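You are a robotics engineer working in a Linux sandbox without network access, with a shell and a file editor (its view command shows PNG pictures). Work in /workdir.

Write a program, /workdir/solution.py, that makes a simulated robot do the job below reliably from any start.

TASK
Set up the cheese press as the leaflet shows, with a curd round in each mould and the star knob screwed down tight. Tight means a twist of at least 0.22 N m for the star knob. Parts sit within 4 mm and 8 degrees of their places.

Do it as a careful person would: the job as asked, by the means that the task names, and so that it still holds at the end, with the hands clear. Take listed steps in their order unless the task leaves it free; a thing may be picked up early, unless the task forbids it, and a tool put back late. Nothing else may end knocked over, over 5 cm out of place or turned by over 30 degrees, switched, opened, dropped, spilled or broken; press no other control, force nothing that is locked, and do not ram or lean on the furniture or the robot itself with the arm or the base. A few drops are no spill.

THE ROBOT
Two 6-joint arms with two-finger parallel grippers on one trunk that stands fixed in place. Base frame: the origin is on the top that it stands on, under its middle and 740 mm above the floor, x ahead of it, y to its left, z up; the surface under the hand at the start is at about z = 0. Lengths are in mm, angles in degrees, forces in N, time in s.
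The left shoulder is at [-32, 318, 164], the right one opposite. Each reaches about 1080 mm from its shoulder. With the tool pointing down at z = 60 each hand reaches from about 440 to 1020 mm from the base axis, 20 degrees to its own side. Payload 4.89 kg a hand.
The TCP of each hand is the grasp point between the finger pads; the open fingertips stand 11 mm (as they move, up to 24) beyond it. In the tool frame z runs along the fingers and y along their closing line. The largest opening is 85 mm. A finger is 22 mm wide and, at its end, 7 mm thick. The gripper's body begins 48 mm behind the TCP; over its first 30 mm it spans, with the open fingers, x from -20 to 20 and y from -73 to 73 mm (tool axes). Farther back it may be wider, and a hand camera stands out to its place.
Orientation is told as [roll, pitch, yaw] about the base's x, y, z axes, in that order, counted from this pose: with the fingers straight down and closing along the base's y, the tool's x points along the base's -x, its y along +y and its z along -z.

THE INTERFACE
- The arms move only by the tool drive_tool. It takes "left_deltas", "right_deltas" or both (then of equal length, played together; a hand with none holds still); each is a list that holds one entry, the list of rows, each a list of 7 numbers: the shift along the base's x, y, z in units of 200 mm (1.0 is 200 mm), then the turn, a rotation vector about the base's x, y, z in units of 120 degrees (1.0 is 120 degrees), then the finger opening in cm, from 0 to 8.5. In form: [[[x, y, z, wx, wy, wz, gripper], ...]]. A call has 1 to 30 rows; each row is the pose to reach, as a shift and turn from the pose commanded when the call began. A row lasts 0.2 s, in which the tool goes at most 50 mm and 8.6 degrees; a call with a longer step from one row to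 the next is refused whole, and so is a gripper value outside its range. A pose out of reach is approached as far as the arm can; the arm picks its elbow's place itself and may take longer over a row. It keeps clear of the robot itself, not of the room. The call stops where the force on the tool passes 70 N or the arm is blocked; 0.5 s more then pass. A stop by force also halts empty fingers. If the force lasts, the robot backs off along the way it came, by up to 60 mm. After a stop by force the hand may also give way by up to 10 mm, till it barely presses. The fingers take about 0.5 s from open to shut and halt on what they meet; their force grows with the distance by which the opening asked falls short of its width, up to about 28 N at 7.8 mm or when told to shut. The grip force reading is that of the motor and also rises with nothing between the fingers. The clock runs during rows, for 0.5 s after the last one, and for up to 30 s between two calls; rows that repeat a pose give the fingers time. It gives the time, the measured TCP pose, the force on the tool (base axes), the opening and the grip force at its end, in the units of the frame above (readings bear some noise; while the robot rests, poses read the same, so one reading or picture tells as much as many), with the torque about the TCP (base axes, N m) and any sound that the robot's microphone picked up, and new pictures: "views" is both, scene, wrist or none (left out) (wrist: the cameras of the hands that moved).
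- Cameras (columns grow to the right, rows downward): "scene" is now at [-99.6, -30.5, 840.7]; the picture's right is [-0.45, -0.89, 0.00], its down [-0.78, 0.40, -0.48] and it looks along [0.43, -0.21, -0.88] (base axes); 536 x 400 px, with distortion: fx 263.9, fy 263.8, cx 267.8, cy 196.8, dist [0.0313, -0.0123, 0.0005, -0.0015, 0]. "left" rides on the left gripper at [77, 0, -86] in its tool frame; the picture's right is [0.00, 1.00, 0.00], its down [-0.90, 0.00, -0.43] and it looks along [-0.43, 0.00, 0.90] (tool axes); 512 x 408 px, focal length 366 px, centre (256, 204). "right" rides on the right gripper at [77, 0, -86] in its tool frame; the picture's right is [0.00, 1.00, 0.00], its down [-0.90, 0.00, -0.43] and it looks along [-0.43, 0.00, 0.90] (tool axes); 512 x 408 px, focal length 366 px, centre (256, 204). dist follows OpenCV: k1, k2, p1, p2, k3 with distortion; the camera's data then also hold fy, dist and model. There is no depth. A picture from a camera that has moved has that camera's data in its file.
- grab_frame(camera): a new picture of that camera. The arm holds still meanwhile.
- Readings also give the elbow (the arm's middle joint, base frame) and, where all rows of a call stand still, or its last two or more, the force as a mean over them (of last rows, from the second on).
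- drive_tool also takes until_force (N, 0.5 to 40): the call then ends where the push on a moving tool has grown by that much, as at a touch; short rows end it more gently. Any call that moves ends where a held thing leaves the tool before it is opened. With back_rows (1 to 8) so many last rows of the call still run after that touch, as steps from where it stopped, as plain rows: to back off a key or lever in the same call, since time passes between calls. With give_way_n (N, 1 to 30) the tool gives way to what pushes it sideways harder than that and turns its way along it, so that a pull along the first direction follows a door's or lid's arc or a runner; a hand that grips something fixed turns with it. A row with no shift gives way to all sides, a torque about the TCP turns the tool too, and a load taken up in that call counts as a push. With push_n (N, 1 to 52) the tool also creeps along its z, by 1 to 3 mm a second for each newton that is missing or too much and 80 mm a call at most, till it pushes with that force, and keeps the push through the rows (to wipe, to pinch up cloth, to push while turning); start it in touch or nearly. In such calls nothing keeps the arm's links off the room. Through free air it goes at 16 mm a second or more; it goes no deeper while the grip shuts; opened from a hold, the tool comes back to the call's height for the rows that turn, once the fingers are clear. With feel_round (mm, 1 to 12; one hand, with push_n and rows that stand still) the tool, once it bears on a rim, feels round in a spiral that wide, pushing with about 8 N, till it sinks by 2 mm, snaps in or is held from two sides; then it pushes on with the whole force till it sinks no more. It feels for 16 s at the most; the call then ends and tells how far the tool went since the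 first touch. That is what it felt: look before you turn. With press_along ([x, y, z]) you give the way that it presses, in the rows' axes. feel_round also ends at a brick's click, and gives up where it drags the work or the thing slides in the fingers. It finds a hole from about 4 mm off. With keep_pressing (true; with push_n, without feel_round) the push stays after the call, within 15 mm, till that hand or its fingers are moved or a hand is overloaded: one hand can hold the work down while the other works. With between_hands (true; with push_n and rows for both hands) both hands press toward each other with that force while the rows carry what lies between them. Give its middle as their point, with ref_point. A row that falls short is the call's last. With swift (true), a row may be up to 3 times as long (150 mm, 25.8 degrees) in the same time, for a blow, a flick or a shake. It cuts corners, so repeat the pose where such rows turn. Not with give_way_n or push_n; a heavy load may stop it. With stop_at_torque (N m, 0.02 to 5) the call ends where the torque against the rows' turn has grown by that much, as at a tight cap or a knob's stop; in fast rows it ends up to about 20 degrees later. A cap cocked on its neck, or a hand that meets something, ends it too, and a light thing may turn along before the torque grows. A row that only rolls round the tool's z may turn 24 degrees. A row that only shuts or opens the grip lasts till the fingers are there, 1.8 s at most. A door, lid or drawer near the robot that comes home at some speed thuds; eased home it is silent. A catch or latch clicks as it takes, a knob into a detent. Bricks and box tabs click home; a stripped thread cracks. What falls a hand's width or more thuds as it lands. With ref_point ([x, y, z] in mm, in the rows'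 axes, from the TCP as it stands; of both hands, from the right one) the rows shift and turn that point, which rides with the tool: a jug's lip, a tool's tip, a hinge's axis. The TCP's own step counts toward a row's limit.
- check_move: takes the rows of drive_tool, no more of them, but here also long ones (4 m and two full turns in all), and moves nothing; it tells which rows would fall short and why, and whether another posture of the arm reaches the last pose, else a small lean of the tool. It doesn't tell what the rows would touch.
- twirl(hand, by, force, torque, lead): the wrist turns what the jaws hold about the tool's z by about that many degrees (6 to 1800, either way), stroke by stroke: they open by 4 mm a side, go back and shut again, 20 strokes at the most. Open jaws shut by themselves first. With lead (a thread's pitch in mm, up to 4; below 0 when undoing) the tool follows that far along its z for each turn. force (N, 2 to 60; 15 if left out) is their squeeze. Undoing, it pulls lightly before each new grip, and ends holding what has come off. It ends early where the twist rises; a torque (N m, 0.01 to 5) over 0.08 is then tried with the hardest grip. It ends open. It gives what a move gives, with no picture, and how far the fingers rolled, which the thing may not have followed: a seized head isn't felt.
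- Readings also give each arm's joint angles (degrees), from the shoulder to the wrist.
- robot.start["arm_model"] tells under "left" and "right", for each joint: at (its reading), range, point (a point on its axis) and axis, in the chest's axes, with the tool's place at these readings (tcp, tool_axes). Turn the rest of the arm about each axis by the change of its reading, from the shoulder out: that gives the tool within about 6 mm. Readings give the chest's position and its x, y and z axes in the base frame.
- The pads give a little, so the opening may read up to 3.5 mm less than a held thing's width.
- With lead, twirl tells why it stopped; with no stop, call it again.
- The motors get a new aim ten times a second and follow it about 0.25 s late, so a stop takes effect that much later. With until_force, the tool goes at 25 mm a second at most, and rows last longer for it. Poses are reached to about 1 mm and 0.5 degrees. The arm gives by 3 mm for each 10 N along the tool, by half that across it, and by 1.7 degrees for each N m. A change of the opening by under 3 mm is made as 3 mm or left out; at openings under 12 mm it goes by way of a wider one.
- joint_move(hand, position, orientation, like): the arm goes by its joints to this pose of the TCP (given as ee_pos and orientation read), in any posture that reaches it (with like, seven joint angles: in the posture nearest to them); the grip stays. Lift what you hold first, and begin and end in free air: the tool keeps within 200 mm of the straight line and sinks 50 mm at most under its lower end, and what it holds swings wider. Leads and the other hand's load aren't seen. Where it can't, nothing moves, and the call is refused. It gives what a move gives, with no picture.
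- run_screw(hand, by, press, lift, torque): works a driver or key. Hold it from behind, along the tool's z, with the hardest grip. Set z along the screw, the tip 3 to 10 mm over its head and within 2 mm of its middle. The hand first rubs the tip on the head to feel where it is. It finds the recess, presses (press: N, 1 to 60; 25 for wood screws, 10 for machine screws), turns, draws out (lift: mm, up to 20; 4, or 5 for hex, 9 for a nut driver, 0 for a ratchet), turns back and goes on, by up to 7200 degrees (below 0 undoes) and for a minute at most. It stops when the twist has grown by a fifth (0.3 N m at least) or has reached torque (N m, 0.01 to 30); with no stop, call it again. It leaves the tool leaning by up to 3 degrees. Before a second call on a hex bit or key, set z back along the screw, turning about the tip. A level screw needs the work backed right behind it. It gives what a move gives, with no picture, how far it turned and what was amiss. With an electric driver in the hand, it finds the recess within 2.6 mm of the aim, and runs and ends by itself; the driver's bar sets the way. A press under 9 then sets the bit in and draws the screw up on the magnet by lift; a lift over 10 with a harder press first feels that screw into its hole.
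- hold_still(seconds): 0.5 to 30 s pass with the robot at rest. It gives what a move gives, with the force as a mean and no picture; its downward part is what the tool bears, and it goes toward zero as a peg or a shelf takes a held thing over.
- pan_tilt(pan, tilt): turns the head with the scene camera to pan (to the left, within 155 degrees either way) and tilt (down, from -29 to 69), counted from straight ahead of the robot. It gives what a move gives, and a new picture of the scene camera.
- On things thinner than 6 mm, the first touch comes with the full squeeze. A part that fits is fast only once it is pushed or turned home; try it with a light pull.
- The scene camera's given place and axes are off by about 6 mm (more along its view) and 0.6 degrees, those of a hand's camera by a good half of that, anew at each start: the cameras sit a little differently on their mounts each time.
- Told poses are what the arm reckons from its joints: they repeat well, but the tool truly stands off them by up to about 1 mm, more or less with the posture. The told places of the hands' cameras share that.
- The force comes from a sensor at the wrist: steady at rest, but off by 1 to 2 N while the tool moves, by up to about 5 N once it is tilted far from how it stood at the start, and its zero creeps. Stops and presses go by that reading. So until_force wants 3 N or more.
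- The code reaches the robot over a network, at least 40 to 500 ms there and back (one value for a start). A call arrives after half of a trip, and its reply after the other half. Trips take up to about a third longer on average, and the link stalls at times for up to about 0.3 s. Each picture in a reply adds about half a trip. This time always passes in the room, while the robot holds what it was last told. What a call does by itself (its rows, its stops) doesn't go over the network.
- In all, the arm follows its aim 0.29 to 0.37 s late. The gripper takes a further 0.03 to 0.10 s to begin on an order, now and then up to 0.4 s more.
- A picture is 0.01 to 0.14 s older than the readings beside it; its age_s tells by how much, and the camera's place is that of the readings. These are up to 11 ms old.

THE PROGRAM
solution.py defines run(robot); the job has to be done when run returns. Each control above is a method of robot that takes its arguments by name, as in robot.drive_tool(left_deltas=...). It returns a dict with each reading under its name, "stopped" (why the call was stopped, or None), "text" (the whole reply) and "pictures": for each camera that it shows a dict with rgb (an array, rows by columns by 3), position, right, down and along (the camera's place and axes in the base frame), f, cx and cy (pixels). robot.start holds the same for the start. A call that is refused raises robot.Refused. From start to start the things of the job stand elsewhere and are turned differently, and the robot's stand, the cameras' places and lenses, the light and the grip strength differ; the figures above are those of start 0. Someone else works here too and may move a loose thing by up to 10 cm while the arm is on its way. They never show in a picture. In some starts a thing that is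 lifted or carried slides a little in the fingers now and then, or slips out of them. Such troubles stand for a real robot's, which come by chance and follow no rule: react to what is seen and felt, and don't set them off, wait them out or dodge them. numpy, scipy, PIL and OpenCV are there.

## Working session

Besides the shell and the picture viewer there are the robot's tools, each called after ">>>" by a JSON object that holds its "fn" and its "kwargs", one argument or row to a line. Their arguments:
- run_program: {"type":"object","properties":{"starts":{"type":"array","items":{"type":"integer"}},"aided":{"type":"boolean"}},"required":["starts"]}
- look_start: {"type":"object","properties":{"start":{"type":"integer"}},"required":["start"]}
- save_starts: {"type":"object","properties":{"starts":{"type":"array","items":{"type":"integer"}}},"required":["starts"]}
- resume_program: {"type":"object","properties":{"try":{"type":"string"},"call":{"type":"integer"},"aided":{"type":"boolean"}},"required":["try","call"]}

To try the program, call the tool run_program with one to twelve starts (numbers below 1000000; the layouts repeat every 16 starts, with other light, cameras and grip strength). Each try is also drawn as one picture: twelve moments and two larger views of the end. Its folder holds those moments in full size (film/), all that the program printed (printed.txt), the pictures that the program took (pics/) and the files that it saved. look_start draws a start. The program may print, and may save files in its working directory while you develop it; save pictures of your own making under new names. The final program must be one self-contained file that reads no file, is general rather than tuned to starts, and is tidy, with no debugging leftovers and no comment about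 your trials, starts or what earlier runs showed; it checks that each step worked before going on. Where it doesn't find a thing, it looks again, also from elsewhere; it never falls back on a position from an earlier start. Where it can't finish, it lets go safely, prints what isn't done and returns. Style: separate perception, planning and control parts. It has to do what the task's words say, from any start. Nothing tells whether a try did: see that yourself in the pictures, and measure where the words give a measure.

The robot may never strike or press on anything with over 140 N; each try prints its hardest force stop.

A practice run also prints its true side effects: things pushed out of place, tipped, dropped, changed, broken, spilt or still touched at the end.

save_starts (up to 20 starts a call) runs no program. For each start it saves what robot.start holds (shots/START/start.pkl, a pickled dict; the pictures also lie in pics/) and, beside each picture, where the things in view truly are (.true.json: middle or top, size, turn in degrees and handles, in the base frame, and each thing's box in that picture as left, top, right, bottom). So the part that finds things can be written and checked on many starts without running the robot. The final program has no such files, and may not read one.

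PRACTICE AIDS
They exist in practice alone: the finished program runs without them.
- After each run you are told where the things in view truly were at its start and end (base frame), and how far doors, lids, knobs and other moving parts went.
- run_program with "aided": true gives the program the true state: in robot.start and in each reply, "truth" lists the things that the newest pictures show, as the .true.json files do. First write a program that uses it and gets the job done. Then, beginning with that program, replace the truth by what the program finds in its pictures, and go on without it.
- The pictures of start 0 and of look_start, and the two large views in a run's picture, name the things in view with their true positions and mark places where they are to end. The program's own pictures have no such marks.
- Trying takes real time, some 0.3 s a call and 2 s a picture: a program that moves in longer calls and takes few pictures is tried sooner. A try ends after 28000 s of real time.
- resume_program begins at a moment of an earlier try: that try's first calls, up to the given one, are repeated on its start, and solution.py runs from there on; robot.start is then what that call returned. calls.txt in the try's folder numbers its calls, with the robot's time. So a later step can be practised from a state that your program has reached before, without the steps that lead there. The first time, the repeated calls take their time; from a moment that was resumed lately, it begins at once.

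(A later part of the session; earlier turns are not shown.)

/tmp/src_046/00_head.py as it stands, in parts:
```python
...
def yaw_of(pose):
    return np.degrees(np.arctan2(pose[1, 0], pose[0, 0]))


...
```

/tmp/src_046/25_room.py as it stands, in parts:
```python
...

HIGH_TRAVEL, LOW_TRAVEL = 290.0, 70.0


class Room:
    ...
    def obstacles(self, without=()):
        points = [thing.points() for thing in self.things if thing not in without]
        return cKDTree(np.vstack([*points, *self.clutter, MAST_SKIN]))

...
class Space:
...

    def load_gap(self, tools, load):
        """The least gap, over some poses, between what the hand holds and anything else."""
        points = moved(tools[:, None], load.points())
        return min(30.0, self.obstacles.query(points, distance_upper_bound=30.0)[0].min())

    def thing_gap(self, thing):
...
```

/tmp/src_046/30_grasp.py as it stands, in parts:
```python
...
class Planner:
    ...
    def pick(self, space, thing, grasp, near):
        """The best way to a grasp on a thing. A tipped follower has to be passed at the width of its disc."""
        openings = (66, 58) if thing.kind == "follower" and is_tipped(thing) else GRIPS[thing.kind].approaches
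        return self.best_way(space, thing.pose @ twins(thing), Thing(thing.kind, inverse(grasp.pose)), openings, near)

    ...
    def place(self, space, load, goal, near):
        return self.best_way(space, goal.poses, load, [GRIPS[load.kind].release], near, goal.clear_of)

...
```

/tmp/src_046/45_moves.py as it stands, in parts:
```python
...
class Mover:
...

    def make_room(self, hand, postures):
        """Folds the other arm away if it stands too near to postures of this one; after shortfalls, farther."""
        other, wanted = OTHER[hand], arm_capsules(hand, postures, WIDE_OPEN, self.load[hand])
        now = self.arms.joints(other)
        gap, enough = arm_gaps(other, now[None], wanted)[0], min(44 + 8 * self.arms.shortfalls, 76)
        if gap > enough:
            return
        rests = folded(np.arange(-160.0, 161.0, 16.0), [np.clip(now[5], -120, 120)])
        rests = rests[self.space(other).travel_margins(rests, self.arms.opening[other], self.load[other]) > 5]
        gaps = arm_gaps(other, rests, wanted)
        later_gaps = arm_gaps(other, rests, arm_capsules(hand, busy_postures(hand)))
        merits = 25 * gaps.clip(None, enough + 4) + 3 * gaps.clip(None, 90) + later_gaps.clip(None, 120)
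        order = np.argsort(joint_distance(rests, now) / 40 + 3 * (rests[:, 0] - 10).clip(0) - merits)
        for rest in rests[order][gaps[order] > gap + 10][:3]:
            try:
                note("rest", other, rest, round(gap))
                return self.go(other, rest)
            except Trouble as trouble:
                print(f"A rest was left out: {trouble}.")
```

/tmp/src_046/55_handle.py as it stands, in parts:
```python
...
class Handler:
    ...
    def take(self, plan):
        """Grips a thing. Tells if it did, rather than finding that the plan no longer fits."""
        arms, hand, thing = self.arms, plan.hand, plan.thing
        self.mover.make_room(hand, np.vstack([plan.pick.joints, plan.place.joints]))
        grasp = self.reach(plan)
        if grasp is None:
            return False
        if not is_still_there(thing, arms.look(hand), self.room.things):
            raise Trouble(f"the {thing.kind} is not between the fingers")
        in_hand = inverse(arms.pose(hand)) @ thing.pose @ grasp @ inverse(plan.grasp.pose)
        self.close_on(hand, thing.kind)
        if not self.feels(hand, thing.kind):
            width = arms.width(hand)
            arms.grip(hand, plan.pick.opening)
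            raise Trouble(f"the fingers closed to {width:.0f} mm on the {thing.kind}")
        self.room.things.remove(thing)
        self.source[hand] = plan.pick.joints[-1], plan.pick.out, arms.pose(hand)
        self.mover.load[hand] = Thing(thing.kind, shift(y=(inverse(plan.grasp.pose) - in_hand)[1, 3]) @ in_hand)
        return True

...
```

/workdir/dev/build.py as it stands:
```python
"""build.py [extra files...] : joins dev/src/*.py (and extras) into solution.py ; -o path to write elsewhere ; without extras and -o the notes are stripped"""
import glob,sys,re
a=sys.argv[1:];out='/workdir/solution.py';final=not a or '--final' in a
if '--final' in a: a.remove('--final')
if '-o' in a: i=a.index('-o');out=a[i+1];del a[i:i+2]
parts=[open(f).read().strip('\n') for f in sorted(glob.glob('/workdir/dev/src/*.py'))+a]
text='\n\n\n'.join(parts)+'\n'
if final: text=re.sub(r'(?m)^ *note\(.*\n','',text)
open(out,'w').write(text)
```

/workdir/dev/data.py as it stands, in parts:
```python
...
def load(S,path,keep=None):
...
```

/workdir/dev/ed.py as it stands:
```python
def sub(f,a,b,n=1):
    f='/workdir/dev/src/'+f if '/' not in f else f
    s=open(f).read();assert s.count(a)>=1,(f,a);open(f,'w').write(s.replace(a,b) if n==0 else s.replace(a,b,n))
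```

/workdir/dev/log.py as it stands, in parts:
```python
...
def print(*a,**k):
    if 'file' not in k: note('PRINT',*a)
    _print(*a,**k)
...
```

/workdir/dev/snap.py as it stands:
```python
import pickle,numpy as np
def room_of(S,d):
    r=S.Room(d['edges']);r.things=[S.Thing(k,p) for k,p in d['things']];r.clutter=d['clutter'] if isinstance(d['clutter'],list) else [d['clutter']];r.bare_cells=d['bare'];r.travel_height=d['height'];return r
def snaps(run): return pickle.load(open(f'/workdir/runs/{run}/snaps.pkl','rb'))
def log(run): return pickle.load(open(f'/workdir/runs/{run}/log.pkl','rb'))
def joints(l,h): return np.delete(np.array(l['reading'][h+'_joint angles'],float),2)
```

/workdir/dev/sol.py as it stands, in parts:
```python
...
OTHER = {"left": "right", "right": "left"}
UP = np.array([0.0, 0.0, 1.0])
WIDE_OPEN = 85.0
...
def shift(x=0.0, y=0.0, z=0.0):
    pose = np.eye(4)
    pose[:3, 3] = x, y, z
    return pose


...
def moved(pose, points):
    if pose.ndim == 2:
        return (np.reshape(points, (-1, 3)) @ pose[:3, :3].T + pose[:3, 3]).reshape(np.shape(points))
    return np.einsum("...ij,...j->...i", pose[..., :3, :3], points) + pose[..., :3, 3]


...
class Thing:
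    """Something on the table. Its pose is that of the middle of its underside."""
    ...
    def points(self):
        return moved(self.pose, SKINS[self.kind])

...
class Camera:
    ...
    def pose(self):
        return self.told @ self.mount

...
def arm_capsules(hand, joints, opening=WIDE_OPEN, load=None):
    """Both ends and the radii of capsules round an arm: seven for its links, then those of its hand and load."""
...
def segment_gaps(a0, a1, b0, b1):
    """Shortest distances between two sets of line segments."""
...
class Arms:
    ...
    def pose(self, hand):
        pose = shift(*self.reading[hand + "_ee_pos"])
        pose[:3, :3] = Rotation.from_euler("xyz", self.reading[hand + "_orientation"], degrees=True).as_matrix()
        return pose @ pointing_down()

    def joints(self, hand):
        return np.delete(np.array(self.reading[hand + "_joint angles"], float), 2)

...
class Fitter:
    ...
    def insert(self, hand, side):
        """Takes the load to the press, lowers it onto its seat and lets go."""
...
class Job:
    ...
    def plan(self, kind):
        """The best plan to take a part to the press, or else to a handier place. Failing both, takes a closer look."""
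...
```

```bash
cd /workdir; cat dev/src/30_grasp.py dev/src/32_press.py; cat dev/log.py
```

```text
# =============================================================================
# PLANNING: grasps, and the ways to and from them
# =============================================================================

class Grip(NamedTuple):
    """How a kind of thing is held."""
    width: float  # its width between the pads
    pinch: float  # the height on it about which the hand may tilt
    lowest: float  # how low on it the pads go
    approaches: tuple  # openings with which to come down on it, the roomiest first
    hold: float  # the opening asked while it is held
    release: float  # the opening that lets it go
    most_tilt: int
    sites: tuple = ((0, 0, 0, 0),)  # the x, y and yaw of the hand on it, each with a cost


PAN_SITES = ([(-32, y, 0, 0) for y in (-44.85, 44.85)] + [(32, y, 0, 8) for y in (-44.85, 44.85)]
             + [(x, 0, 90, 25) for x in (-99.8, 99.8)])
BAR_SITES = [(0, 0, 0, 0), (-30, 0, 0, 14), (-64, 0, 0, 24), (64, 0, 0, 28)]
GRIPS = {"pan": Grip(2.3, 15, 5.5, (8,), 0, 8, 15, PAN_SITES),
         "mould": Grip(58, 46, 32, (76, 66), 50, 67, 45),
         "curd": Grip(48, 42, 36, (68, 57), 43, 57, 15),
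         "follower": Grip(24, 28, 14, (42, 32), 14, 36, 45),
         "bar": Grip(34, 12, 6, (48, 41), 24, 44, 45, BAR_SITES),
         "spring": Grip(19, 21, 8, (34, 26), 11, 29, 45),
         "washer": Grip(28, 8, 1.8, (42, 35), 18, 36, 15),
         "knob": Grip(45, 16, 4, (62, 54), 35, 56, 30)}
PAD_HALF_WIDTH = 11.0
MOST_LEAN = 45.0
WAY_SHARES = np.array([0.0, 0.07, 0.17, 0.32, 0.52, 0.75, 1.0])
GOOD_MERIT, POOR_MERIT = 52.0, 5.0
RUN_UP = 11.0
STRETCHED_ELBOW = 26.0


def grasps(kind, tipped=False):
    """Tool poses in a thing's frame with their tilts and costs, the cheapest first. A tipped thing has more."""
    rule, result = GRIPS[kind], []
    tilts = range(-rule.most_tilt, rule.most_tilt + 1, 15)
    ways = [(rule.pinch, rule.pinch - rule.lowest, tilt, tilt) for tilt in tilts]
    if tipped:
        pinch, fallen = rule.pinch if kind == "follower" else SHAPES[kind][:, 6].max() / 2, LYING_TILT[kind]
        below = min(15.0, moved(ATTITUDES[kind][1].rest, pinch * UP)[2] - 1.2)
        leans = {"follower": [-MOST_LEAN], "mould": [-MOST_LEAN, 0.0, MOST_LEAN]}.get(kind, [-MOST_LEAN, 0.0])
        ways += [(pinch, below, side * (fallen + lean), lean) for lean in leans for side in ((1, -1) if lean else (1,))]
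    for pinch, below, tilt, lean in ways:
        depth = (below - PAD_HALF_WIDTH * abs(np.sin(np.radians(lean)))) / np.cos(np.radians(lean))
        for x, y, yaw, cost in rule.sites:
            pose = standing(x, y, pinch, yaw) @ pointing_down(0, tilt) @ shift(z=depth - finger_reach(rule.width))
            result.append(SimpleNamespace(pose=pose, tilt=tilt, cost=cost + 0.6 * abs(tilt)))
    return sorted(result, key=lambda grasp: grasp.cost)


def attitude_on_table(load):
    """How a load is set down: upright, or as near to that as the hand can lean, or else on its side."""
    level = pointing_down() @ load.pose
    lean = np.degrees(np.arctan2(level[0, 2], level[2, 2]))
    if abs(lean) < MOST_LEAN + 3:
        return np.eye(4)
    left = 90.0 if abs(lean) > 82 and load.kind in LYING_TILT else abs(lean) - MOST_LEAN
    return grounded(load.kind, turn(y=np.sign(lean) * left - lean) @ level)


def come_to_rest(kind, pose):
    """A thing as it stands once it has been let go on the table."""
    thing = Thing(kind, pose)
    return thing if is_lying(thing) else Thing(kind, standing(*pose[:2, 3], 0.0, yaw_of(pose)))


def yaws(step):
    return np.array([turn(z=yaw) for yaw in np.arange(0, 360, step)])


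def twins(thing):
    """Turns of a thing's frame that leave it looking the same."""
    turns = yaws(SYMMETRY.get(thing.kind, 15))
    if is_tipped(thing) and thing.kind in REVERSIBLE:
        return np.vstack([turns, end_for_end(thing.kind) @ turns])
    return turns


def exits(end, load, clear_of=None):
    """Straight moves, with their costs, from a grasp into free air. They lie in the plane between the fingers.

    Off a thing that reaches up to a given height, the move is upright.
    """
    *ends, radius = load.capsule()
    lowest = moved(end, np.array(ends))[:, 2].min() - radius
    rise = max((clear_of or LOW_TRAVEL) + 12 - lowest, LOW_TRAVEL + 32 - end[2, 3])
    if clear_of:
        return [(rise * UP, 0.0)]
    closing = end[:3, 1]
    up = unit(UP - closing * closing[2])
    ahead = np.cross(closing, up)
    lean = np.round(np.degrees(np.arctan2(-end[:3, 2] @ ahead, -end[:3, 2] @ up)))
    angles = {0.0, lean, *np.clip([lean - 35, lean + 35], -50, 50)}
    return [(rise / up[2] * (up + np.tan(np.radians(angle)) * ahead), 0.25 * abs(angle)) for angle in angles]


class Planner:
    """Finds which hand can take a thing where, and how."""

    def __init__(self, room):
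        self.room = room
        self.failed = {hand: np.zeros((0, 6)) for hand in HANDS}

    @contextmanager
    def trying(self, hand, way):
        """Holds any trouble that comes up against a way, so that others are preferred afterwards."""
        try:
            yield
        except Trouble:
            self.failed[hand] = np.vstack([self.failed[hand], way.joints[0]])
            raise

    def distrust(self, hand, joints):
        return 16 * (joint_distance(joints, self.failed[hand]) < 120).sum(axis=-1)

    def best_way(self, space, poses, load, openings, near, clear_of=None):
        """The best straight way between free air and the grasp of a load in one of some poses, or None."""
        ends = poses @ inverse(load.pose)
        level = (np.abs(ends[:, 2, 1]) < 0.6) & (ends[:, 2, 2] < -0.65)
        ways = [SimpleNamespace(end=end, out=out, cost=cost + 40 * end[2, 1] ** 2)
                for end in ends[level] for out, cost in exits(end, load, clear_of)]
        if not ways:
            return None
        tools = np.array([[shift(*(share * way.out)) @ way.end for share in WAY_SHARES] for way in ways])
        joints = joint_angles(space.hand, tools).reshape(len(ways), -1, 6)
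        rows = np.flatnonzero(within_limits(joints).all(axis=1))
        if not len(rows):
            return None
        margins = space.way_margins(joints[rows], openings[0], load)
        hopes = margins / 2 + 24 - joint_distance(joints[rows, -1], near) / 150 - [ways[row].cost for row in rows]
        hopes -= (STRETCHED_ELBOW - joints[rows, :, 2].min(axis=1)).clip(0) + 1.5 * (10 - margins).clip(0)
        hopes -= self.distrust(space.hand, joints[rows, :1])
        best = None
        for hope, row in sorted(zip(hopes[margins > 0], rows[margins > 0]), reverse=True):
            for opening, cost in zip(openings, (0, 10)):
                if best and hope - cost <= best.merit:
                    break
                gap = space.hand_gap(tools[row], hand_slabs(GRIPS[load.kind].width, opening))
                if gap > 1.5 and not clear_of:
                    gap = min(gap, 2 * space.load_gap(tools[row, 1:], load))
                merit = hope - cost - 2 * max(0.0, 12 - gap)
                if gap > 1.5 and (best is None or merit > best.merit):
                    best = SimpleNamespace(**vars(ways[row]), joints=joints[row], opening=opening, merit=merit, gap=gap)
        return best

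    def pick(self, space, thing, grasp, near):
        """The best way to a grasp on a thing. A tipped follower has to be passed at the width of its disc."""
        openings = (66, 58) if thing.kind == "follower" and is_tipped(thing) else GRIPS[thing.kind].approaches
        return self.best_way(space, thing.pose @ twins(thing), Thing(thing.kind, inverse(grasp.pose)), openings, near)

    def picks(self, thing, postures, instead_of=None):
        """All ways to take a thing up, the best first."""
        plans = [SimpleNamespace(thing=thing, hand=hand, grasp=grasp, pick=pick, merit=pick.merit - grasp.cost)
                 for hand in HANDS for space in [Space(self.room, hand, [instead_of or thing])]
                 for grasp in grasps(thing.kind, is_tipped(thing))
                 if (pick := self.pick(space, thing, grasp, postures[hand]))]
        return sorted(plans, key=lambda plan: -plan.merit)

    def place(self, space, load, goal, near):
        return self.best_way(space, goal.poses, load, [GRIPS[load.kind].release], near, goal.clear_of)

    def direct(self, thing, goal, postures, instead_of=None):
        """The best plan to take a thing straight to a goal, or None."""
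        spaces, best = [Space(self.room, hand, [instead_of or thing]) for hand in HANDS], None
        for grasp in grasps(thing.kind, is_tipped(thing)):
            if best and best.merit > GOOD_MERIT - grasp.cost + 8 * (grasp.cost == best.grasp.cost):
                break
            for space in spaces if thing.kind != "knob" or not grasp.tilt else ():
                pick = self.pick(space, thing, grasp, postures[space.hand])
                place = pick and self.place(space, Thing(thing.kind, inverse(grasp.pose)), goal, pick.joints[-1])
                if place and (best is None or pick.merit + place.merit - grasp.cost > best.merit):
                    best = SimpleNamespace(thing=thing, hand=space.hand, grasp=grasp, pick=pick, place=place, goal=goal,
                                           merit=pick.merit + place.merit - grasp.cost)
        return best

    def rests(self, load, hands, without=()):
        """Goals on the bare table with room for a load, the handiest for some hands first."""
        spots, size = at_height(self.room.bare_cells, 0.0), SKINS[load.kind][:, 0].max()
        room = cKDTree(self.room.obstacles(without).data[:, :2]).query(spots[:, :2])[0]
        room = np.minimum(room, self.room.within_edges(spots).min(axis=1) - 30) - size
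        reaches = np.array([np.linalg.norm((spots - FOOT[hand])[:, :2], axis=1) for hand in hands])
        costs = (np.abs(reaches - 560) - 180).clip(0).sum(axis=0) + 3 * (70 - room).clip(0)
        costs += 0.15 * np.linalg.norm(spots - self.room.all("base")[0].pose[:3, 3], axis=1)
        order = np.argsort(costs)
        return [SimpleNamespace(poses=shift(*spot) @ yaws(15) @ attitude_on_table(load), clear_of=None, side=None)
                for spot in spots[order][room[order] > 15][:12]]

    def staged(self, thing, goal, postures):
        """A plan to set a thing down where it is easier to take, or None."""
        spaces = {hand: Space(self.room, hand, [thing]) for hand in HANDS}
        plain = Thing(thing.kind, inverse(grasps(thing.kind)[0].pose))
        takers = [hand for hand in HANDS if self.place(spaces[hand], plain, goal, postures[hand])]
        for plan in self.picks(thing, postures)[:4]:
            hand, load = plan.hand, Thing(thing.kind, inverse(plan.grasp.pose))
            for rest in self.rests(load, {hand, hand if hand in takers else OTHER[hand]}, [thing]):
                place = self.place(spaces[hand], load, rest, plan.pick.joints[-1])
                if place and self.is_handy(come_to_rest(thing.kind, place.end @ load.pose), goal, postures, thing):
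                    return SimpleNamespace(**vars(plan), place=place, goal=rest)
        return None

    def is_handy(self, thing, goal, postures, instead_of):
        """Whether a thing could be taken straight to a goal or, if it lies, be set upright."""
        if is_lying(thing):
            return any(abs(plan.grasp.tilt) < 82 for plan in self.picks(thing, postures, instead_of))
        return self.direct(thing, goal, postures, instead_of) is not None

    def stroke(self, space, thing, heading, length, yaw):
        """The way down behind a thing for shut fingers that then push it some length along a heading, or None."""
        along, points = turn(z=heading)[:3, 0], thing.points()
        start = thing.middle - along * (dot(thing.middle - points, along).max() + RUN_UP + PAD_HALF_WIDTH)
        end = shift(*start[:2], points[:, 2].min() + 3 + finger_reach(0.0)) @ pointing_down(heading + yaw)
        way = SimpleNamespace(end=end, out=(LOW_TRAVEL + 50 - end[2, 3]) * UP, push=(length + RUN_UP) * along,
                              opening=0.0)
        tools = np.array([shift(*(push + share * way.out)) @ end
                          for push in np.linspace(way.push, 0, 4) for share in WAY_SHARES[::2]])
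        joints = joint_angles(space.hand, tools)
        if not within_limits(joints).all() or space.way_margins(joints[None], 0.0)[0] < 0:
            return None
        way.joints, way.gap = joints[-4:], space.hand_gap(tools, hand_slabs(0.0))
        way.merit = min(way.gap, 12.0) - self.distrust(space.hand, way.joints[0])
        return way if way.gap > 1.5 else None

    def pushed(self, thing, goal, postures):
        """A plan to push a thing away from what keeps the fingers from getting round it, or None."""
        spaces = [Space(self.room, hand, [thing]) for hand in HANDS]
        headings = np.arange(0, 360, 90 if SYMMETRY.get(thing.kind) == 180 else 30) + yaw_of(thing.pose)
        for length, heading in lattice([35.0, 60.0, 90.0], headings):
            along = turn(z=heading)[:3, 0]
            track = [Thing(thing.kind, shift(*gone * along) @ thing.pose) for gone in np.linspace(0, length, 6)]
            gaps = [spaces[0].thing_gap(passing) for passing in track]
            if min(gaps) < min(gaps[0], 5.0) - 2 or self.room.within_edges(track[-1].points()).min() < 30:
                continue
            plans = [SimpleNamespace(thing=thing, hand=space.hand, pick=way, goal=None, merit=way.merit)
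                     for space in spaces for yaw in (0, 90, -90)
                     if (way := self.stroke(space, thing, heading, length, yaw))]
            if plans and self.is_handy(track[-1], goal, postures, thing):
                return max(plans, key=lambda plan: plan.merit)
        return None
# =============================================================================
# PLANNING: what goes where on the press
# =============================================================================

STEPS = ("pan", "mould", "mould", "curd", "curd", "follower", "follower", "bar", "spring", "washer", "knob")
SEAT_HEIGHT = {"pan": 25.0, "mould": 29.0, "curd": 32.5, "follower": 78.5,
               "bar": 112.5, "spring": 128.5, "washer": 158.5, "knob": 167.0}
ENTRY_HEIGHT = {"mould": 37.0, "curd": 85.0, "follower": 85.0}
RELEASE_ABOVE_SEAT = {"curd": 20.5, "knob": 8.0}


class Press:
    """The base and the parts that are on it so far."""

    def __init__(self):
        self.base = None
        self.parts = {}
        self.in_doubt = False

    def sides(self, kind):
        """The free places for a kind: either side of the post, or on it."""
        return [side for side in ((-1, 1) if STEPS.count(kind) == 2 else (0,)) if (kind, side) not in self.parts]

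    def guides(self, kind, side):
        """The things that a part has to fit onto or into."""
        if kind == "mould":
            return [self.parts["pan", 0]]
        if kind in ("curd", "follower"):
            return [self.parts["mould", side]]
        return [self.base] + ([self.parts["follower", -1], self.parts["follower", 1]] if kind == "bar" else [])

    def seat(self, kind, side):
        """The pose in which a part belongs."""
        guides = self.guides(kind, side)
        x, y, _ = moved(guides[0].pose, np.array([side * SEAT_OFFSET * (kind == "mould"), 0.0, 0.0]))
        yaw = yaw_of(self.base.pose)
        if kind == "bar":
            along = guides[2].pose[:2, 3] - guides[1].pose[:2, 3]
            yaw = np.degrees(np.arctan2(along[1], along[0]))
        return standing(x, y, self.base.pose[2, 3] + SEAT_HEIGHT[kind], yaw)

    def goal(self, kind, side):
        """The poses in which the hand may let go of a part."""
        pose = shift(z=RELEASE_ABOVE_SEAT.get(kind, 0.0)) @ self.seat(kind, side)
        return SimpleNamespace(poses=pose @ yaws(180 if kind in ("pan", "bar") else 15), clear_of=POST_TOP, side=side)
import pickle,time,traceback,sys
np.set_printoptions(precision=1,suppress=True,linewidth=220)
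LOG=[];STATE={}
def note(*a):
    with open('notes.txt','a') as f: print(STATE.get('t'),*[round(float(x),2) if isinstance(x,(float,np.floating)) else x for x in a],file=f)
_call=Arms.call
def _logged_call(self,control,**arguments):
    STATE['n']=STATE.get('n',0)+1
    o=_call(self,control,**arguments);STATE['t']=f"{STATE['n']}@{o['time_s']:.0f}"
    fr=[f.name for f in traceback.extract_stack()[:-1]]
    if control in('grab_frame','pan_tilt'):
        cam=arguments.get('camera','scene');job=STATE.get('job');room=getattr(job,'room',None);mover=getattr(job,'mover',None)
        tag=[f for f in fr if f not in('look','look_round','<listcomp>')][-1]
        LOG.append(dict(tag=tag,n=STATE['n'],mount=self.optics[cam].mount,reading={k:o[k] for k in o if k not in('pictures','text','arm_model')},
            picture={cam:dict(o['pictures'][cam],rgb=cv2.imencode('.png',o['pictures'][cam]['rgb'])[1])},
            things=[(t.kind,t.pose.copy()) for t in room.things] if room else [],load={h:(l.kind,l.pose.copy()) for h,l in mover.load.items() if l} if mover else {}))
    elif control!='drive_tool': h=arguments.get('hand','right');note('   ',control,arguments,o[h+'_ee_pos'],o[h+'_orientation'],[l for l in o['text'].split('\n') if l and not l.startswith(('time_s','left_','right_','chest','head','truth'))])
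    else:
        h='left' if 'left_deltas' in arguments else 'right';opt={k:v for k,v in arguments.items() if 'deltas' not in k}
        if opt or o['stopped'] or 'grip' in fr[-3:] or o.get('sound'):
            note('      ',fr[-2],opt,'z',o[h+'_ee_pos'][2],'F',o[h+'_wrist_force'],'T',o[h+'_wrist_torque'],'w',o[h+'_grip_width'],o[h+'_grasp_force'],o['stopped'] or '',o.get('sound') or '')
        extra=[l for l in o['text'].split('\n') if l and not l.startswith(('time_s','left_','right_','chest','head','truth')) and 'joints allow' not in l and 'hardest press' not in l]
        if extra and (not o['stopped'] or 'feel_round' in opt): note('      text:',extra)
    return o
Arms.call=_logged_call
_init=Job.__init__
def _job_init(self,robot): STATE['job']=self;_init(self,robot)
Job.__init__=_job_init
_step=Job.step
def _job_step(self,kind,*a,**k):
    r=self.room;p=self.press
    STATE.setdefault('snaps',{})[STATE['n']]=dict(edges=r.edges,things=[(t.kind,t.pose.copy()) for t in r.things],clutter=list(r.clutter),bare=r.bare_cells,height=r.travel_height,
        parts={k:r.things.index(t) for k,t in p.parts.items()},opening=dict(self.arms.opening),
        optics={c:(o.camera_in_tool,vars(o.lens),o.mount,list(o.tables)) for c,o in self.arms.optics.items()})
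    note('STEP',kind)
    return _step(self,kind,*a,**k)
Job.step=_job_step
_do=Job.do
def _job_do(self):
    try: _do(self)
    except Trouble: raise
    except Exception: note(traceback.format_exc());print('CRASH');raise
Job.do=_job_do
_print=print
def print(*a,**k):
    if 'file' not in k: note('PRINT',*a)
    _print(*a,**k)
_run=run
def run(robot):
    try: _run(robot)
    except Exception: note(traceback.format_exc());raise
    finally: pickle.dump(LOG,open('log.pkl','wb'));pickle.dump(STATE.get('snaps'),open('snaps.pkl','wb'))
```

```bash
cd /workdir/dev; export OMP_NUM_THREADS=1 OPENBLAS_NUM_THREADS=1; python3 build.py -o sol.py; cat > t33.py <<'E'
import sys,glob,os,re;sys.path.insert(0,'/workdir/dev')
import snap,numpy as np,sol as S
np.set_printoptions(precision=1,suppress=True,linewidth=200)
for d in sorted(glob.glob('/workdir/runs/0[34]*_start*')):
    run=os.path.basename(d)
    if not os.path.exists(d+'/log.pkl') or int(run[:3])<36: continue
    try: L=snap.log(run)
    except Exception as e: continue
    for i,l in enumerate(L):
        if l['tag']!='take': continue
        hand=list(l['picture'])[0];other=S.OTHER[hand]
        tcp=np.array(l['reading'][hand+'_ee_pos'])
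        th=min((S.Thing(k,p) for k,p in l['things'] if k in S.GRIPS),key=lambda t:np.linalg.norm(t.points()-tcp,axis=1).min())
        caps=S.arm_capsules(other,snap.joints(l,other))
        pts=th.points()[::3]
        gs=[]
        for z in range(0,140,10):
            P=(pts+[0,0,z])[:,None]
            g=(S.segment_gaps(P,P,caps[0][0][None],caps[1][0][None])-caps[2])
            gs.append((g[:,1:].min(),z,g[:,1:].min(axis=0).argmin()+1))
        g=min(gs)
        if g[0]<30: print(run,l['n'],th.kind,hand,th.pose[:3,3],'q0',round(snap.joints(l,other)[0]),'gap',round(g[0],1),'at',g[1:], 'first<0',next((z for a,z,_ in gs if a<0),None))
E
python3 t33.py
```

```text
041_start43 83 pan right [ 61.2 251.5  -0.2] q0 80 gap 27.0 at (130, np.int64(1)) first<0 None
046_start70 85 pan left [  13.9 -300.3   -0.8] q0 128 gap 17.4 at (130, np.int64(1)) first<0 None
```

```bash
cd /workdir; python3 - <<'E'
import glob,re,os,collections
R=collections.defaultdict(list)
for d in sorted(glob.glob('runs/0[234]*_start*')):
    run=os.path.basename(d);n=int(run.split('start')[1])
    if int(run[:3])<21: continue
    try: t=open(d+'/notes.txt').read()
    except: continue
    if 'STEP pan' not in t or t.startswith('None'): continue
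    ev=re.findall(r'(\d+)@\d+ PRINT Setback: the (\w+) (has slipped out|has slipped in|is not between|is not where)',t)
    R[n%16].append((run,[f'{k}:{w[-3:]}' for _,k,w in ev]))
for k in sorted(R):
    print(k,'; '.join(f"{r} {' '.join(e)}" for r,e in R[k]))
E
```

```text
0 037_start32 follower:een; 043_start48 curd:out; 046_start64 follower:een
1 021_start17 curd:out; 037_start33 curd:out curd:out curd:out washer:out; 043_start49 ; 046_start65 
2 021_start2 ; 041_start34 ; 043_start50 ; 046_start66 
3 037_start35 ; 043_start51 mould:out; 046_start67 
4 021_start20 ; 037_start36 mould:een follower:out; 043_start52 curd:out; 046_start68 follower:out
5 037_start37 mould:een; 043_start53 ; 046_start69 
6 021_start6 pan:out; 037_start38 pan:out pan:out; 043_start54 pan:out; 046_start70 pan:out
7 021_start7 bar:out; 037_start39 curd:een; 043_start55 
8 021_start8 ; 041_start40 curd:out washer:out washer:out washer:out; 044_start56 
9 021_start9 ; 041_start41 curd:out; 044_start57 pan:out
10 037_start42 spring:een; 044_start58 curd:een
11 021_start27 pan:out pan:out; 041_start43 ; 044_start59 
12 021_start12 ; 041_start44 mould:een; 044_start60 
13 021_start13 ; 041_start45 mould:out mould:out spring:een spring:ere; 044_start61 
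14 041_start46 ; 044_start62 
15 021_start15 ; 041_start47 ; 044_start63 mould:ere mould:ere; 046_start79 mould:een
```

```bash
cd /workdir/dev; cat > t34.py <<'E'
import sys;sys.path.insert(0,'/workdir/dev')
import snap,numpy as np,sol as S,cv2
np.set_printoptions(precision=1,suppress=True,linewidth=200)
ims=[]
for a in sys.argv[1:]:
    run,n=a.split(':');l={l['n']:l for l in snap.log(run)}[int(n)]
    im=np.full((600,600,3),255,np.uint8);c=np.array(l['reading'][list(l['picture'])[0]+'_ee_pos'][:2])
    P=lambda p:(int(300-(p[1]-c[1])),int(300-(p[0]-c[0])))
    for h,col in (('right',(255,0,0)),('left',(0,150,0))):
        o,e,r=S.arm_capsules(h,snap.joints(l,h))
        print(h,snap.joints(l,h),l['reading'][h+'_ee_pos'],l['reading'][h+'_orientation'])
        for i,(p,q,rr) in enumerate(zip(o[0],e[0],r)):
            if min(p[2],q[2])-rr<260:
                for t in np.linspace(0,1,5): cv2.circle(im,P(p+t*(q-p)),int(rr),col,1)
    for k,p in l['things']:
        for q in S.Thing(k,p).points(): cv2.circle(im,P(q),0,(0,0,255),-1)
        if k in('pan','base'): print(k,p[:3,3],S.yaw_of(p))
    cv2.circle(im,P(c),4,(0,0,0),-1)
    ims.append(im)
cv2.imwrite('/workdir/view/a.png',np.hstack(ims))
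E
python3 t34.py 046_start70:85 043_start54:80 046_start70:103
```

```text
right [128.   -5.2  40.3  35.3  90.  119.8] [-222.5, -275.7, 666.6] [0.2, 0.1, 8.2]
left [ 87.   39.8  84.2 124.1  89.9 124.7] [-38.4, -283.4, 29.6] [0.0, 0.1, 37.7]
base [ 271.1 -295.4    0.2] 134.91488454445798
pan [  13.9 -300.3   -0.8] 37.84425204362839
right [-143.8   -5.3   40.6   35.6   90.1  120. ] [-93.7, -697.8, 666.1] [0.3, 0.1, 96.2]
left [ 87.1  40.2  83.2 123.2  90.2 125.8] [-37.9, -286.3, 30.6] [0.1, -0.3, 38.7]
base [ 273.  -295.3   -0.4] 135.07980427415293
pan [  15.2 -300.9   -0.3] 38.48006330495547
right [128.   -5.2  40.3  35.3  90.  119.8] [-222.5, -275.7, 666.6] [0.2, 0.1, 8.2]
left [ 85.1  35.7  91.5 127.3  89.9 121.7] [-18.0, -249.7, 30.1] [0.0, 0.1, 36.6]
base [ 271.1 -295.4    0.2] 134.91488454445798
pan [  34.4 -266.2    0.1] 36.876244233778976
```

View /workdir/view/a.png

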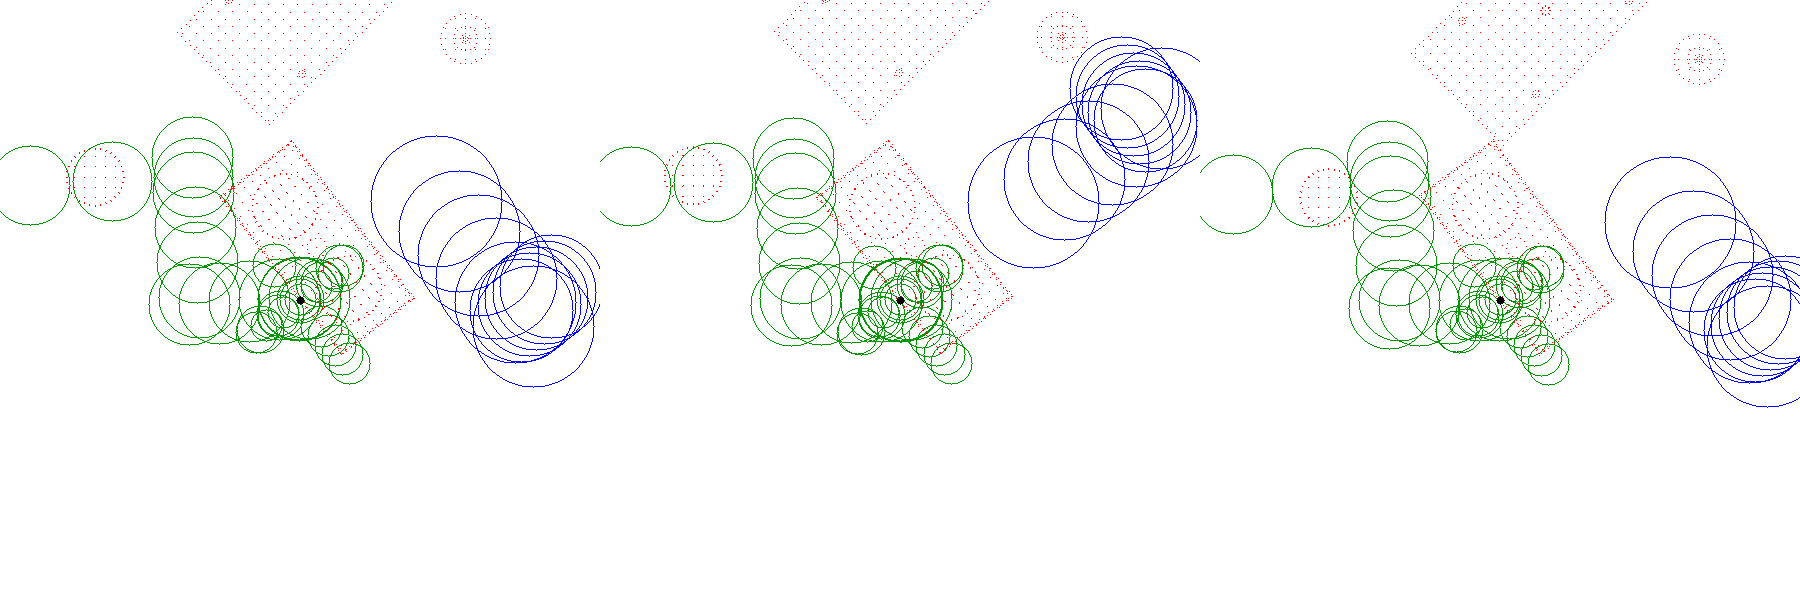

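```bash
cd /workdir; grep -A8 "STEP pan" runs/046_start65/notes.txt | cut -c1-260; cat dev/t9.py; grep -n "capsule" -A10 dev/src/05_shapes.py | head -60
```

```text
74@220 STEP pan
74@220 plan pan left 0 0 30 59
77@230 locate pan [[0.87, 0.87]]
77@230 hover pan 2.0 [  29.6 -204.8   -1. ] 0.0
79@238        feel {'until_force': 5.0} z 30.7 F [0.2, -0.1, 1.0] T [0.04, 0.06, 0.01] w 8.5 0.1 stopped in row 25 (left hand): the force on the tool changed by as much as was asked; the commanded pose now lies on the row's line, as far along as the tool got 
79@238 PRINT Setback: the hand was stopped on its way to the pan.
80@240 plan pan left 0 0 30 56
83@248 locate pan [[0.89, 0.89]]
83@248 hover pan 1.6 [  30.4 -203.8   -0.6] 0.0
import sol as S,numpy as np,sys,time
for k in dir(S): globals()[k]=getattr(S,k)
exec(open('aid_truth.py').read());exec(open('aid.py').read())
def bare(room):
    st=np.arange(-1290.,1291,30);c=S.lattice(st,st);c=c[room.within_edges(c).min(1)>20]
    return c[np.min([np.linalg.norm(c-FOOT[h][:2],axis=1) for h in HANDS],0)>130]
def desc(p): return f"{p.hand[0].upper()}{p.grasp.tilt or ''}"+(f"c{p.grasp.cost:.0f}" if p.thing.kind in('pan','bar') else '')+f"[{p.pick.gap:.0f}{'s' if p.pick.opening!=GRIPS[p.thing.kind].approaches[0] else ''};{p.place.gap:.0f};{p.merit:.0f}]"
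def sim(room):
    room.bare_cells=bare(room);press=Press();press.base=room.all('base')[0];pl=Planner(room);out=[]
    post={h:folded([40 if h=='left' else 0],[0])[0] for h in HANDS}
    for kind in STEPS:
        loose=[t for t in room.all(kind) if t not in press.parts.values()];d=kind[:3]+':'
        if not loose: out.append(d+'absent');press.parts[kind,press.sides(kind)[0]]=Thing(kind,press.seat(kind,press.sides(kind)[0]));continue
        for _ in range(3):
            P=[p for t in loose for side in press.sides(kind) for p in [pl.direct(t,press.goal(kind,side),post)] if p]
            if P:
                p=max(P,key=lambda p:p.merit);d+=desc(p);t,side=p.thing,p.goal.side;break
            side=press.sides(kind)[0];t=loose[0]
            p=pl.staged(t,press.goal(kind,side),post)
            if not p: d+='FAIL';break
            d+=desc(p)+'>';t.pose=p.place.end@inverse(p.grasp.pose)
        t.pose=press.seat(kind,side);press.parts[kind,side]=t;out.append(d)
    return out
if __name__=='__main__' or True:
  for s in map(int,sys.argv[1:]):
    t0=time.time();out=sim(layout_room(s));print(s,f'{time.time()-t0:.0f}s',' '.join(out),flush=True)
147:    def capsule(self):
148:        """The ends and the radius of a capsule that holds it."""
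149-        points = SKINS[self.kind]
150-        low, high = points.min(axis=0), points.max(axis=0)
151-        half = np.array([high[0] - high[1] / 2, 0, 0]) * (high[0] > 2 * high[1])
152-        centre = (low + high) / 2
153-        radius = np.linalg.norm(points - centre - np.clip(points - centre, -half, half), axis=1).max()
154-        return moved(self.pose, centre - half), moved(self.pose, centre + half), radius
155-
156-
157-LYING_TILT = {"spring": 90.0, "curd": 90.0, "mould": 90.0, "follower": 117.5}
158-REVERSIBLE = ("spring", "curd")
```

```bash
cd /workdir/dev; export OMP_NUM_THREADS=1 OPENBLAS_NUM_THREADS=1; cp -r src /tmp/src_046b; (python3 t9.py 0 1 2 3 4 5 6 7 > /tmp/before_a.txt &  python3 t9.py 8 9 10 11 12 13 14 15 > /tmp/before_b.txt; wait); cat /tmp/before_a.txt /tmp/before_b.txt
```

```text
0 7s pan:Lc0[30;7;52] mou:L[20;9;66] mou:L[30;9;63] cur:R[30;20;69] cur:R[12;20;65] fol:L[30;16;73] fol:R[30;20;70] bar:Lc0[30;8;63] spr:L[22;5;58] was:R15[12;9;39] kno:R15[2;30;8]>L[30;18;73]
1 7s pan:Lc0[30;7;62] mou:L[30;9;67] mou:L[30;9;63] cur:R[7;20;51] cur:R[6;20;45] fol:R[30;20;70] fol:R[30;16;69] bar:Lc0[24;8;63] spr:L[30;5;58] was:L[30;9;66] kno:R[30;18;53]
2 5s pan:Lc0[30;7;59] mou:L[30;9;67] mou:L[30;9;65] cur:R[30;20;70] cur:R15[30;20;49] fol:L[30;19;72] fol:R[30;16;70] bar:Lc0[30;8;62] spr:R[12;5;56] was:R15[13;9;47] kno:R[13;18;59]
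3 5s pan:Lc0[10;7;49] mou:L[30;9;68] mou:L[30;9;65] cur:R[30;20;71] cur:R[30;20;64] fol:L[30;19;72] fol:R[30;16;67] bar:Lc24[30;12;27] spr:R-45.0[3;5;10] was:R[13;9;66] kno:R[30;18;70]
4 5s pan:Lc0[30;7;58] mou:L[30;9;66] mou:L[30;9;62] cur:R[30;20;71] cur:R[12;20;57] fol:R[30;20;71] fol:R[30;16;67] bar:Lc0[7;8;54] spr:L[30;5;58] was:R[18;9;65] kno:R[4;18;55]
5 6s pan:Lc0[30;7;58] mou:L[30;9;67] mou:R-15[21;17;48] cur:L[27;20;71] cur:R[30;20;67] fol:R[30;20;71] fol:R[30;20;70] bar:Lc0[29;8;59] spr:L[24;5;59] was:L[13;9;68] kno:R[8;18;63]
6 5s pan:Lc0[26;7;44] mou:L[30;9;66] mou:L[25;9;59] cur:R[30;20;65] cur:R[7;20;59] fol:R[30;20;69] fol:L[30;16;54] bar:Lc0[30;8;64] spr:R[30;5;54] was:R[17;9;65] kno:L[16;18;72]
7 5s pan:Lc0[30;7;41] mou:L[30;9;66] mou:L[30;9;62] cur:R[30;20;71] cur:L[30;20;68] fol:L[30;19;73] fol:R[30;16;70] bar:Lc0[4s;8;39] spr:R[30;5;55] was:L[30;9;68] kno:R[30;18;65]
8 7s pan:Lc0[12;7;60] mou:L[30;9;65] mou:R[30;9;58] cur:L[12;20;72] cur:L[22;12;71] fol:L[30;20;72] fol:L-15[10;21;55] bar:Lc0[30;8;64] spr:L[18;5;58] was:R[30;9;65] kno:L[27;18;68]
9 6s pan:Lc0[30;7;61] mou:L[30;9;66] mou:L[30;9;61] cur:R[30;20;71] cur:L-15[8;12;48] fol:L[30;16;74] fol:L[30;19;73] bar:Lc0[30;8;62] spr:R[30;5;52] was:L[30;9;67] kno:R[14;18;71]
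10 7s pan:Rc0[30;7;56] mou:L[30;9;67] mou:L[30;9;64] cur:R[30;20;71] cur:L[9;20;63] fol:L[20;20;73] fol:R[30;20;63] bar:Lc0[18;8;66] spr:L-30[11;5;31] was:R[21;9;64] kno:L[24;18;64]
11 4s pan:Rc0[30;7;55] mou:L[30;9;65] mou:L[30;9;63] cur:L[30;20;61] cur:L[30;12;55] fol:L[30;20;71] fol:L[30;16;58] bar:Lc0[30;8;64] spr:L[17;5;58] was:L[8;9;58] kno:R[23;17;63]
12 4s pan:Lc0[30;7;45] mou:L[30;9;66] mou:L[30;9;59] cur:R[12;20;71] cur:R[12;20;69] fol:R[13;20;72] fol:L[30;16;71] bar:Lc0[22;8;65] spr:L[19;5;59] was:L[30;9;48] kno:R[30;18;69]
13 5s pan:Lc0[30;7;61] mou:L[30;9;67] mou:L[28;9;63] cur:R[12;20;68] cur:R[8;20;57] fol:L[30;16;72] fol:R[30;20;71] bar:Lc0[30;8;63] spr:R15[30;5;41] was:L-15[30;9;51] kno:R[7;18;62]
14 7s pan:Lc0[30;7;58] mou:L[30;9;63] mou:R[30;9;60] cur:R[30;20;62] cur:L-15[7;12;43] fol:L[30;20;72] fol:R[30;20;71] bar:Lc0[30;8;64] spr:R-45.0[6;5;17] was:L[12;9;64] kno:R[30;18;67]
15 5s pan:Lc0[30;7;62] mou:L[30;9;67] mou:L[30;9;63] cur:L[30;14;73] cur:R[30;20;69] fol:L[30;16;73] fol:R[30;20;70] bar:Lc0[13;8;65] spr:L[14;5;57] was:L-15[30;9;53] kno:R[27;18;70]
```

```bash
cd /workdir/dev; export OMP_NUM_THREADS=1 OPENBLAS_NUM_THREADS=1; python3 - <<'E'
from ed import sub
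sub('src/25_room.py','''    def load_gap(self, tools, load):
        """The least gap, over some poses, between what the hand holds and anything else."""
        points = moved(tools[:, None], load.points())
        return min(30.0, self.obstacles.query(points, distance_upper_bound=30.0)[0].min())
''','''    def load_gap(self, tool, out, load):
        """The least gap between a load and anything else on a straight way out. Its far parts sag and rise late."""
        points, shifts = moved(tool, load.points()), np.linspace(0.07, 1.0, 20)[:, None, None] * out
        sag = SAG * np.linalg.norm((points - tool[:3, 3])[:, :2], axis=1, keepdims=True)
        points = points + shifts - UP * np.minimum(sag, shifts[..., 2:] - shifts[0, :, 2:])
        return min(30.0, self.obstacles.query(points, distance_upper_bound=30.0)[0].min())
''')
sub('src/25_room.py','''HIGH_TRAVEL, LOW_TRAVEL = 290.0, 70.0
''','''HIGH_TRAVEL, LOW_TRAVEL = 290.0, 70.0
SAG = 0.15
''')
sub('src/30_grasp.py','space.load_gap(tools[row, 1:], load)','space.load_gap(ways[row].end, ways[row].out, load)')
sub('src/45_moves.py','''    def make_room(self, hand, postures):
        """Folds the other arm away if it stands too near to postures of this one; after shortfalls, farther."""
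        other, wanted = OTHER[hand], arm_capsules(hand, postures, WIDE_OPEN, self.load[hand])
''','''    def make_room(self, hand, postures, load=None):
        """Folds the other arm away if it stands too near to postures of this one; after shortfalls, farther."""
        other, wanted = OTHER[hand], arm_capsules(hand, postures, WIDE_OPEN, load or self.load[hand])
''')
sub('src/55_handle.py','''        self.mover.make_room(hand, np.vstack([plan.pick.joints, plan.place.joints]))
''','''        load = Thing(thing.kind, inverse(plan.grasp.pose))
        self.mover.make_room(hand, np.vstack([plan.pick.joints, plan.place.joints]), load)
''')
sub('src/55_handle.py','''        in_hand = inverse(arms.pose(hand)) @ thing.pose @ grasp @ inverse(plan.grasp.pose)
''','''        in_hand = inverse(arms.pose(hand)) @ thing.pose @ grasp @ load.pose
''')
sub('src/55_handle.py','''shift(y=(inverse(plan.grasp.pose) - in_hand)[1, 3])''','''shift(y=(load.pose - in_hand)[1, 3])''')
E
grep -n "load_gap" src/*; python3 build.py -o sol.py
sed -i 's|+f"\[{p.pick.gap|+(f"/{np.hypot(*p.pick.out[:2]):.0f}" if np.hypot(*p.pick.out[:2])>5 else "")+f"[{p.pick.gap|' t9.py
(python3 t9.py 0 1 2 3 4 5 6 7 > /tmp/after_a.txt &  python3 t9.py 8 9 10 11 12 13 14 15 > /tmp/after_b.txt; wait); cat /tmp/after_a.txt /tmp/after_b.txt
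```

```text
src/25_room.py:106:    def load_gap(self, tool, out, load):
src/30_grasp.py:143:                    gap = min(gap, 2 * space.load_gap(ways[row].end, ways[row].out, load))
0 7s pan:Lc0/86[30;7;52] mou:L[20;9;66] mou:L[30;9;63] cur:R[30;20;69] cur:R[12;20;65] fol:L[30;16;73] fol:R[30;20;70] bar:Lc0[30;8;63] spr:L[22;5;58] was:R15[12;9;39] kno:R15[2;30;8]>L[30;18;73]
1 8s pan:Lc0[30;7;62] mou:L[30;9;67] mou:L[30;9;63] cur:R[7;20;51] cur:R[6;20;45] fol:R[30;20;70] fol:R[30;16;69] bar:Lc0[24;8;63] spr:L[30;5;58] was:L[30;9;66] kno:R[30;18;53]
2 5s pan:Lc0[30;7;59] mou:L[30;9;67] mou:L[30;9;65] cur:R[30;20;70] cur:R15[30;20;49] fol:L[30;19;72] fol:R[30;16;70] bar:Lc0[30;8;62] spr:R[12;5;56] was:R15[13;9;47] kno:R[13;18;59]
3 5s pan:Lc0/86[16;7;53] mou:L[30;9;68] mou:L[30;9;65] cur:R[30;20;71] cur:R[30;20;64] fol:L[30;19;72] fol:R[30;16;67] bar:Lc24[30;12;27] spr:R-45.0[3;5;10] was:R[13;9;66] kno:R[30;18;70]
4 5s pan:Lc0[30;7;58] mou:L[30;9;66] mou:L[30;9;62] cur:R[30;20;71] cur:R[12;20;57] fol:R[30;20;71] fol:R[30;16;67] bar:Lc0[7;8;54] spr:L[30;5;58] was:R[18;9;65] kno:R[3;18;53]
5 6s pan:Lc0[30;7;58] mou:L[30;9;67] mou:R-15/25[23;17;48] cur:L[27;20;71] cur:R[30;20;67] fol:R[30;20;71] fol:R[30;20;70] bar:Lc0[29;8;59] spr:L[24;5;59] was:L[13;9;68] kno:R[8;18;63]
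6 6s pan:L-15c9/146[2;20;30] mou:L[30;9;66] mou:L[25;9;59] cur:R[30;20;65] cur:R[7;20;59] fol:R[30;20;69] fol:L[30;16;54] bar:Lc0[30;8;64] spr:R[30;5;54] was:R[17;9;65] kno:L[16;18;72]
7 5s pan:Lc0[30;7;41] mou:L[30;9;66] mou:L[30;9;62] cur:R[30;20;71] cur:L[30;20;68] fol:L[30;19;73] fol:R[30;16;70] bar:Lc0[4s;8;39] spr:R[30;5;55] was:L[30;9;68] kno:R[30;18;65]
8 7s pan:Lc0[12;7;60] mou:L[30;9;65] mou:R[30;9;58] cur:L[12;20;72] cur:L[22;12;71] fol:L[30;20;72] fol:L-15/24[10;21;55] bar:Lc0[30;8;64] spr:L[18;5;58] was:R[30;9;65] kno:L[27;18;68]
9 6s pan:Lc0[30;7;61] mou:L[30;9;66] mou:L[30;9;61] cur:R[30;20;71] cur:L-15[8;12;48] fol:L[30;16;74] fol:L[30;19;73] bar:Lc0[30;8;62] spr:R[30;5;52] was:L[30;9;67] kno:R[14;18;71]
10 8s pan:Rc0[30;7;56] mou:L[30;9;67] mou:L[30;9;64] cur:R[30;20;71] cur:L[9;20;63] fol:L[20;20;73] fol:R[30;20;63] bar:Lc0[18;8;66] spr:L-30/49[11;5;31] was:R[21;9;64] kno:L[24;18;64]
11 5s pan:Rc0[30;7;55] mou:L[30;9;65] mou:L[30;9;63] cur:L[30;20;61] cur:L[30;12;55] fol:L[30;20;71] fol:L[30;16;58] bar:Lc0[30;8;64] spr:L[17;5;58] was:L[8;9;58] kno:R[23;17;63]
12 5s pan:Lc0/86[30;7;45] mou:L[30;9;66] mou:L[30;9;59] cur:R[12;20;71] cur:R[12;20;69] fol:R[13;20;72] fol:L[30;16;71] bar:Lc0[22;8;65] spr:L[19;5;59] was:L/65[30;9;48] kno:R[30;18;69]
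13 6s pan:Lc0[30;7;61] mou:L[30;9;67] mou:L[28;9;63] cur:R[12;20;68] cur:R[8;20;57] fol:L[30;16;72] fol:R[30;20;71] bar:Lc0[30;8;63] spr:R15[30;5;41] was:L-15[30;9;51] kno:L/64[14;18;61]
14 7s pan:Lc0[30;7;58] mou:L[30;9;63] mou:R[30;9;60] cur:R[30;20;62] cur:L-15[7;12;43] fol:L[30;20;72] fol:R[30;20;71] bar:Lc0[30;8;64] spr:R-45.0[6;5;17] was:L[12;9;64] kno:R[30;18;67]
15 5s pan:Lc0[30;7;62] mou:L[30;9;67] mou:L[30;9;63] cur:L[30;14;73] cur:R[30;20;69] fol:L[30;16;73] fol:R[30;20;70] bar:Lc0[13;8;65] spr:L[14;5;57] was:L-15[30;9;53] kno:R[27;18;70]
```

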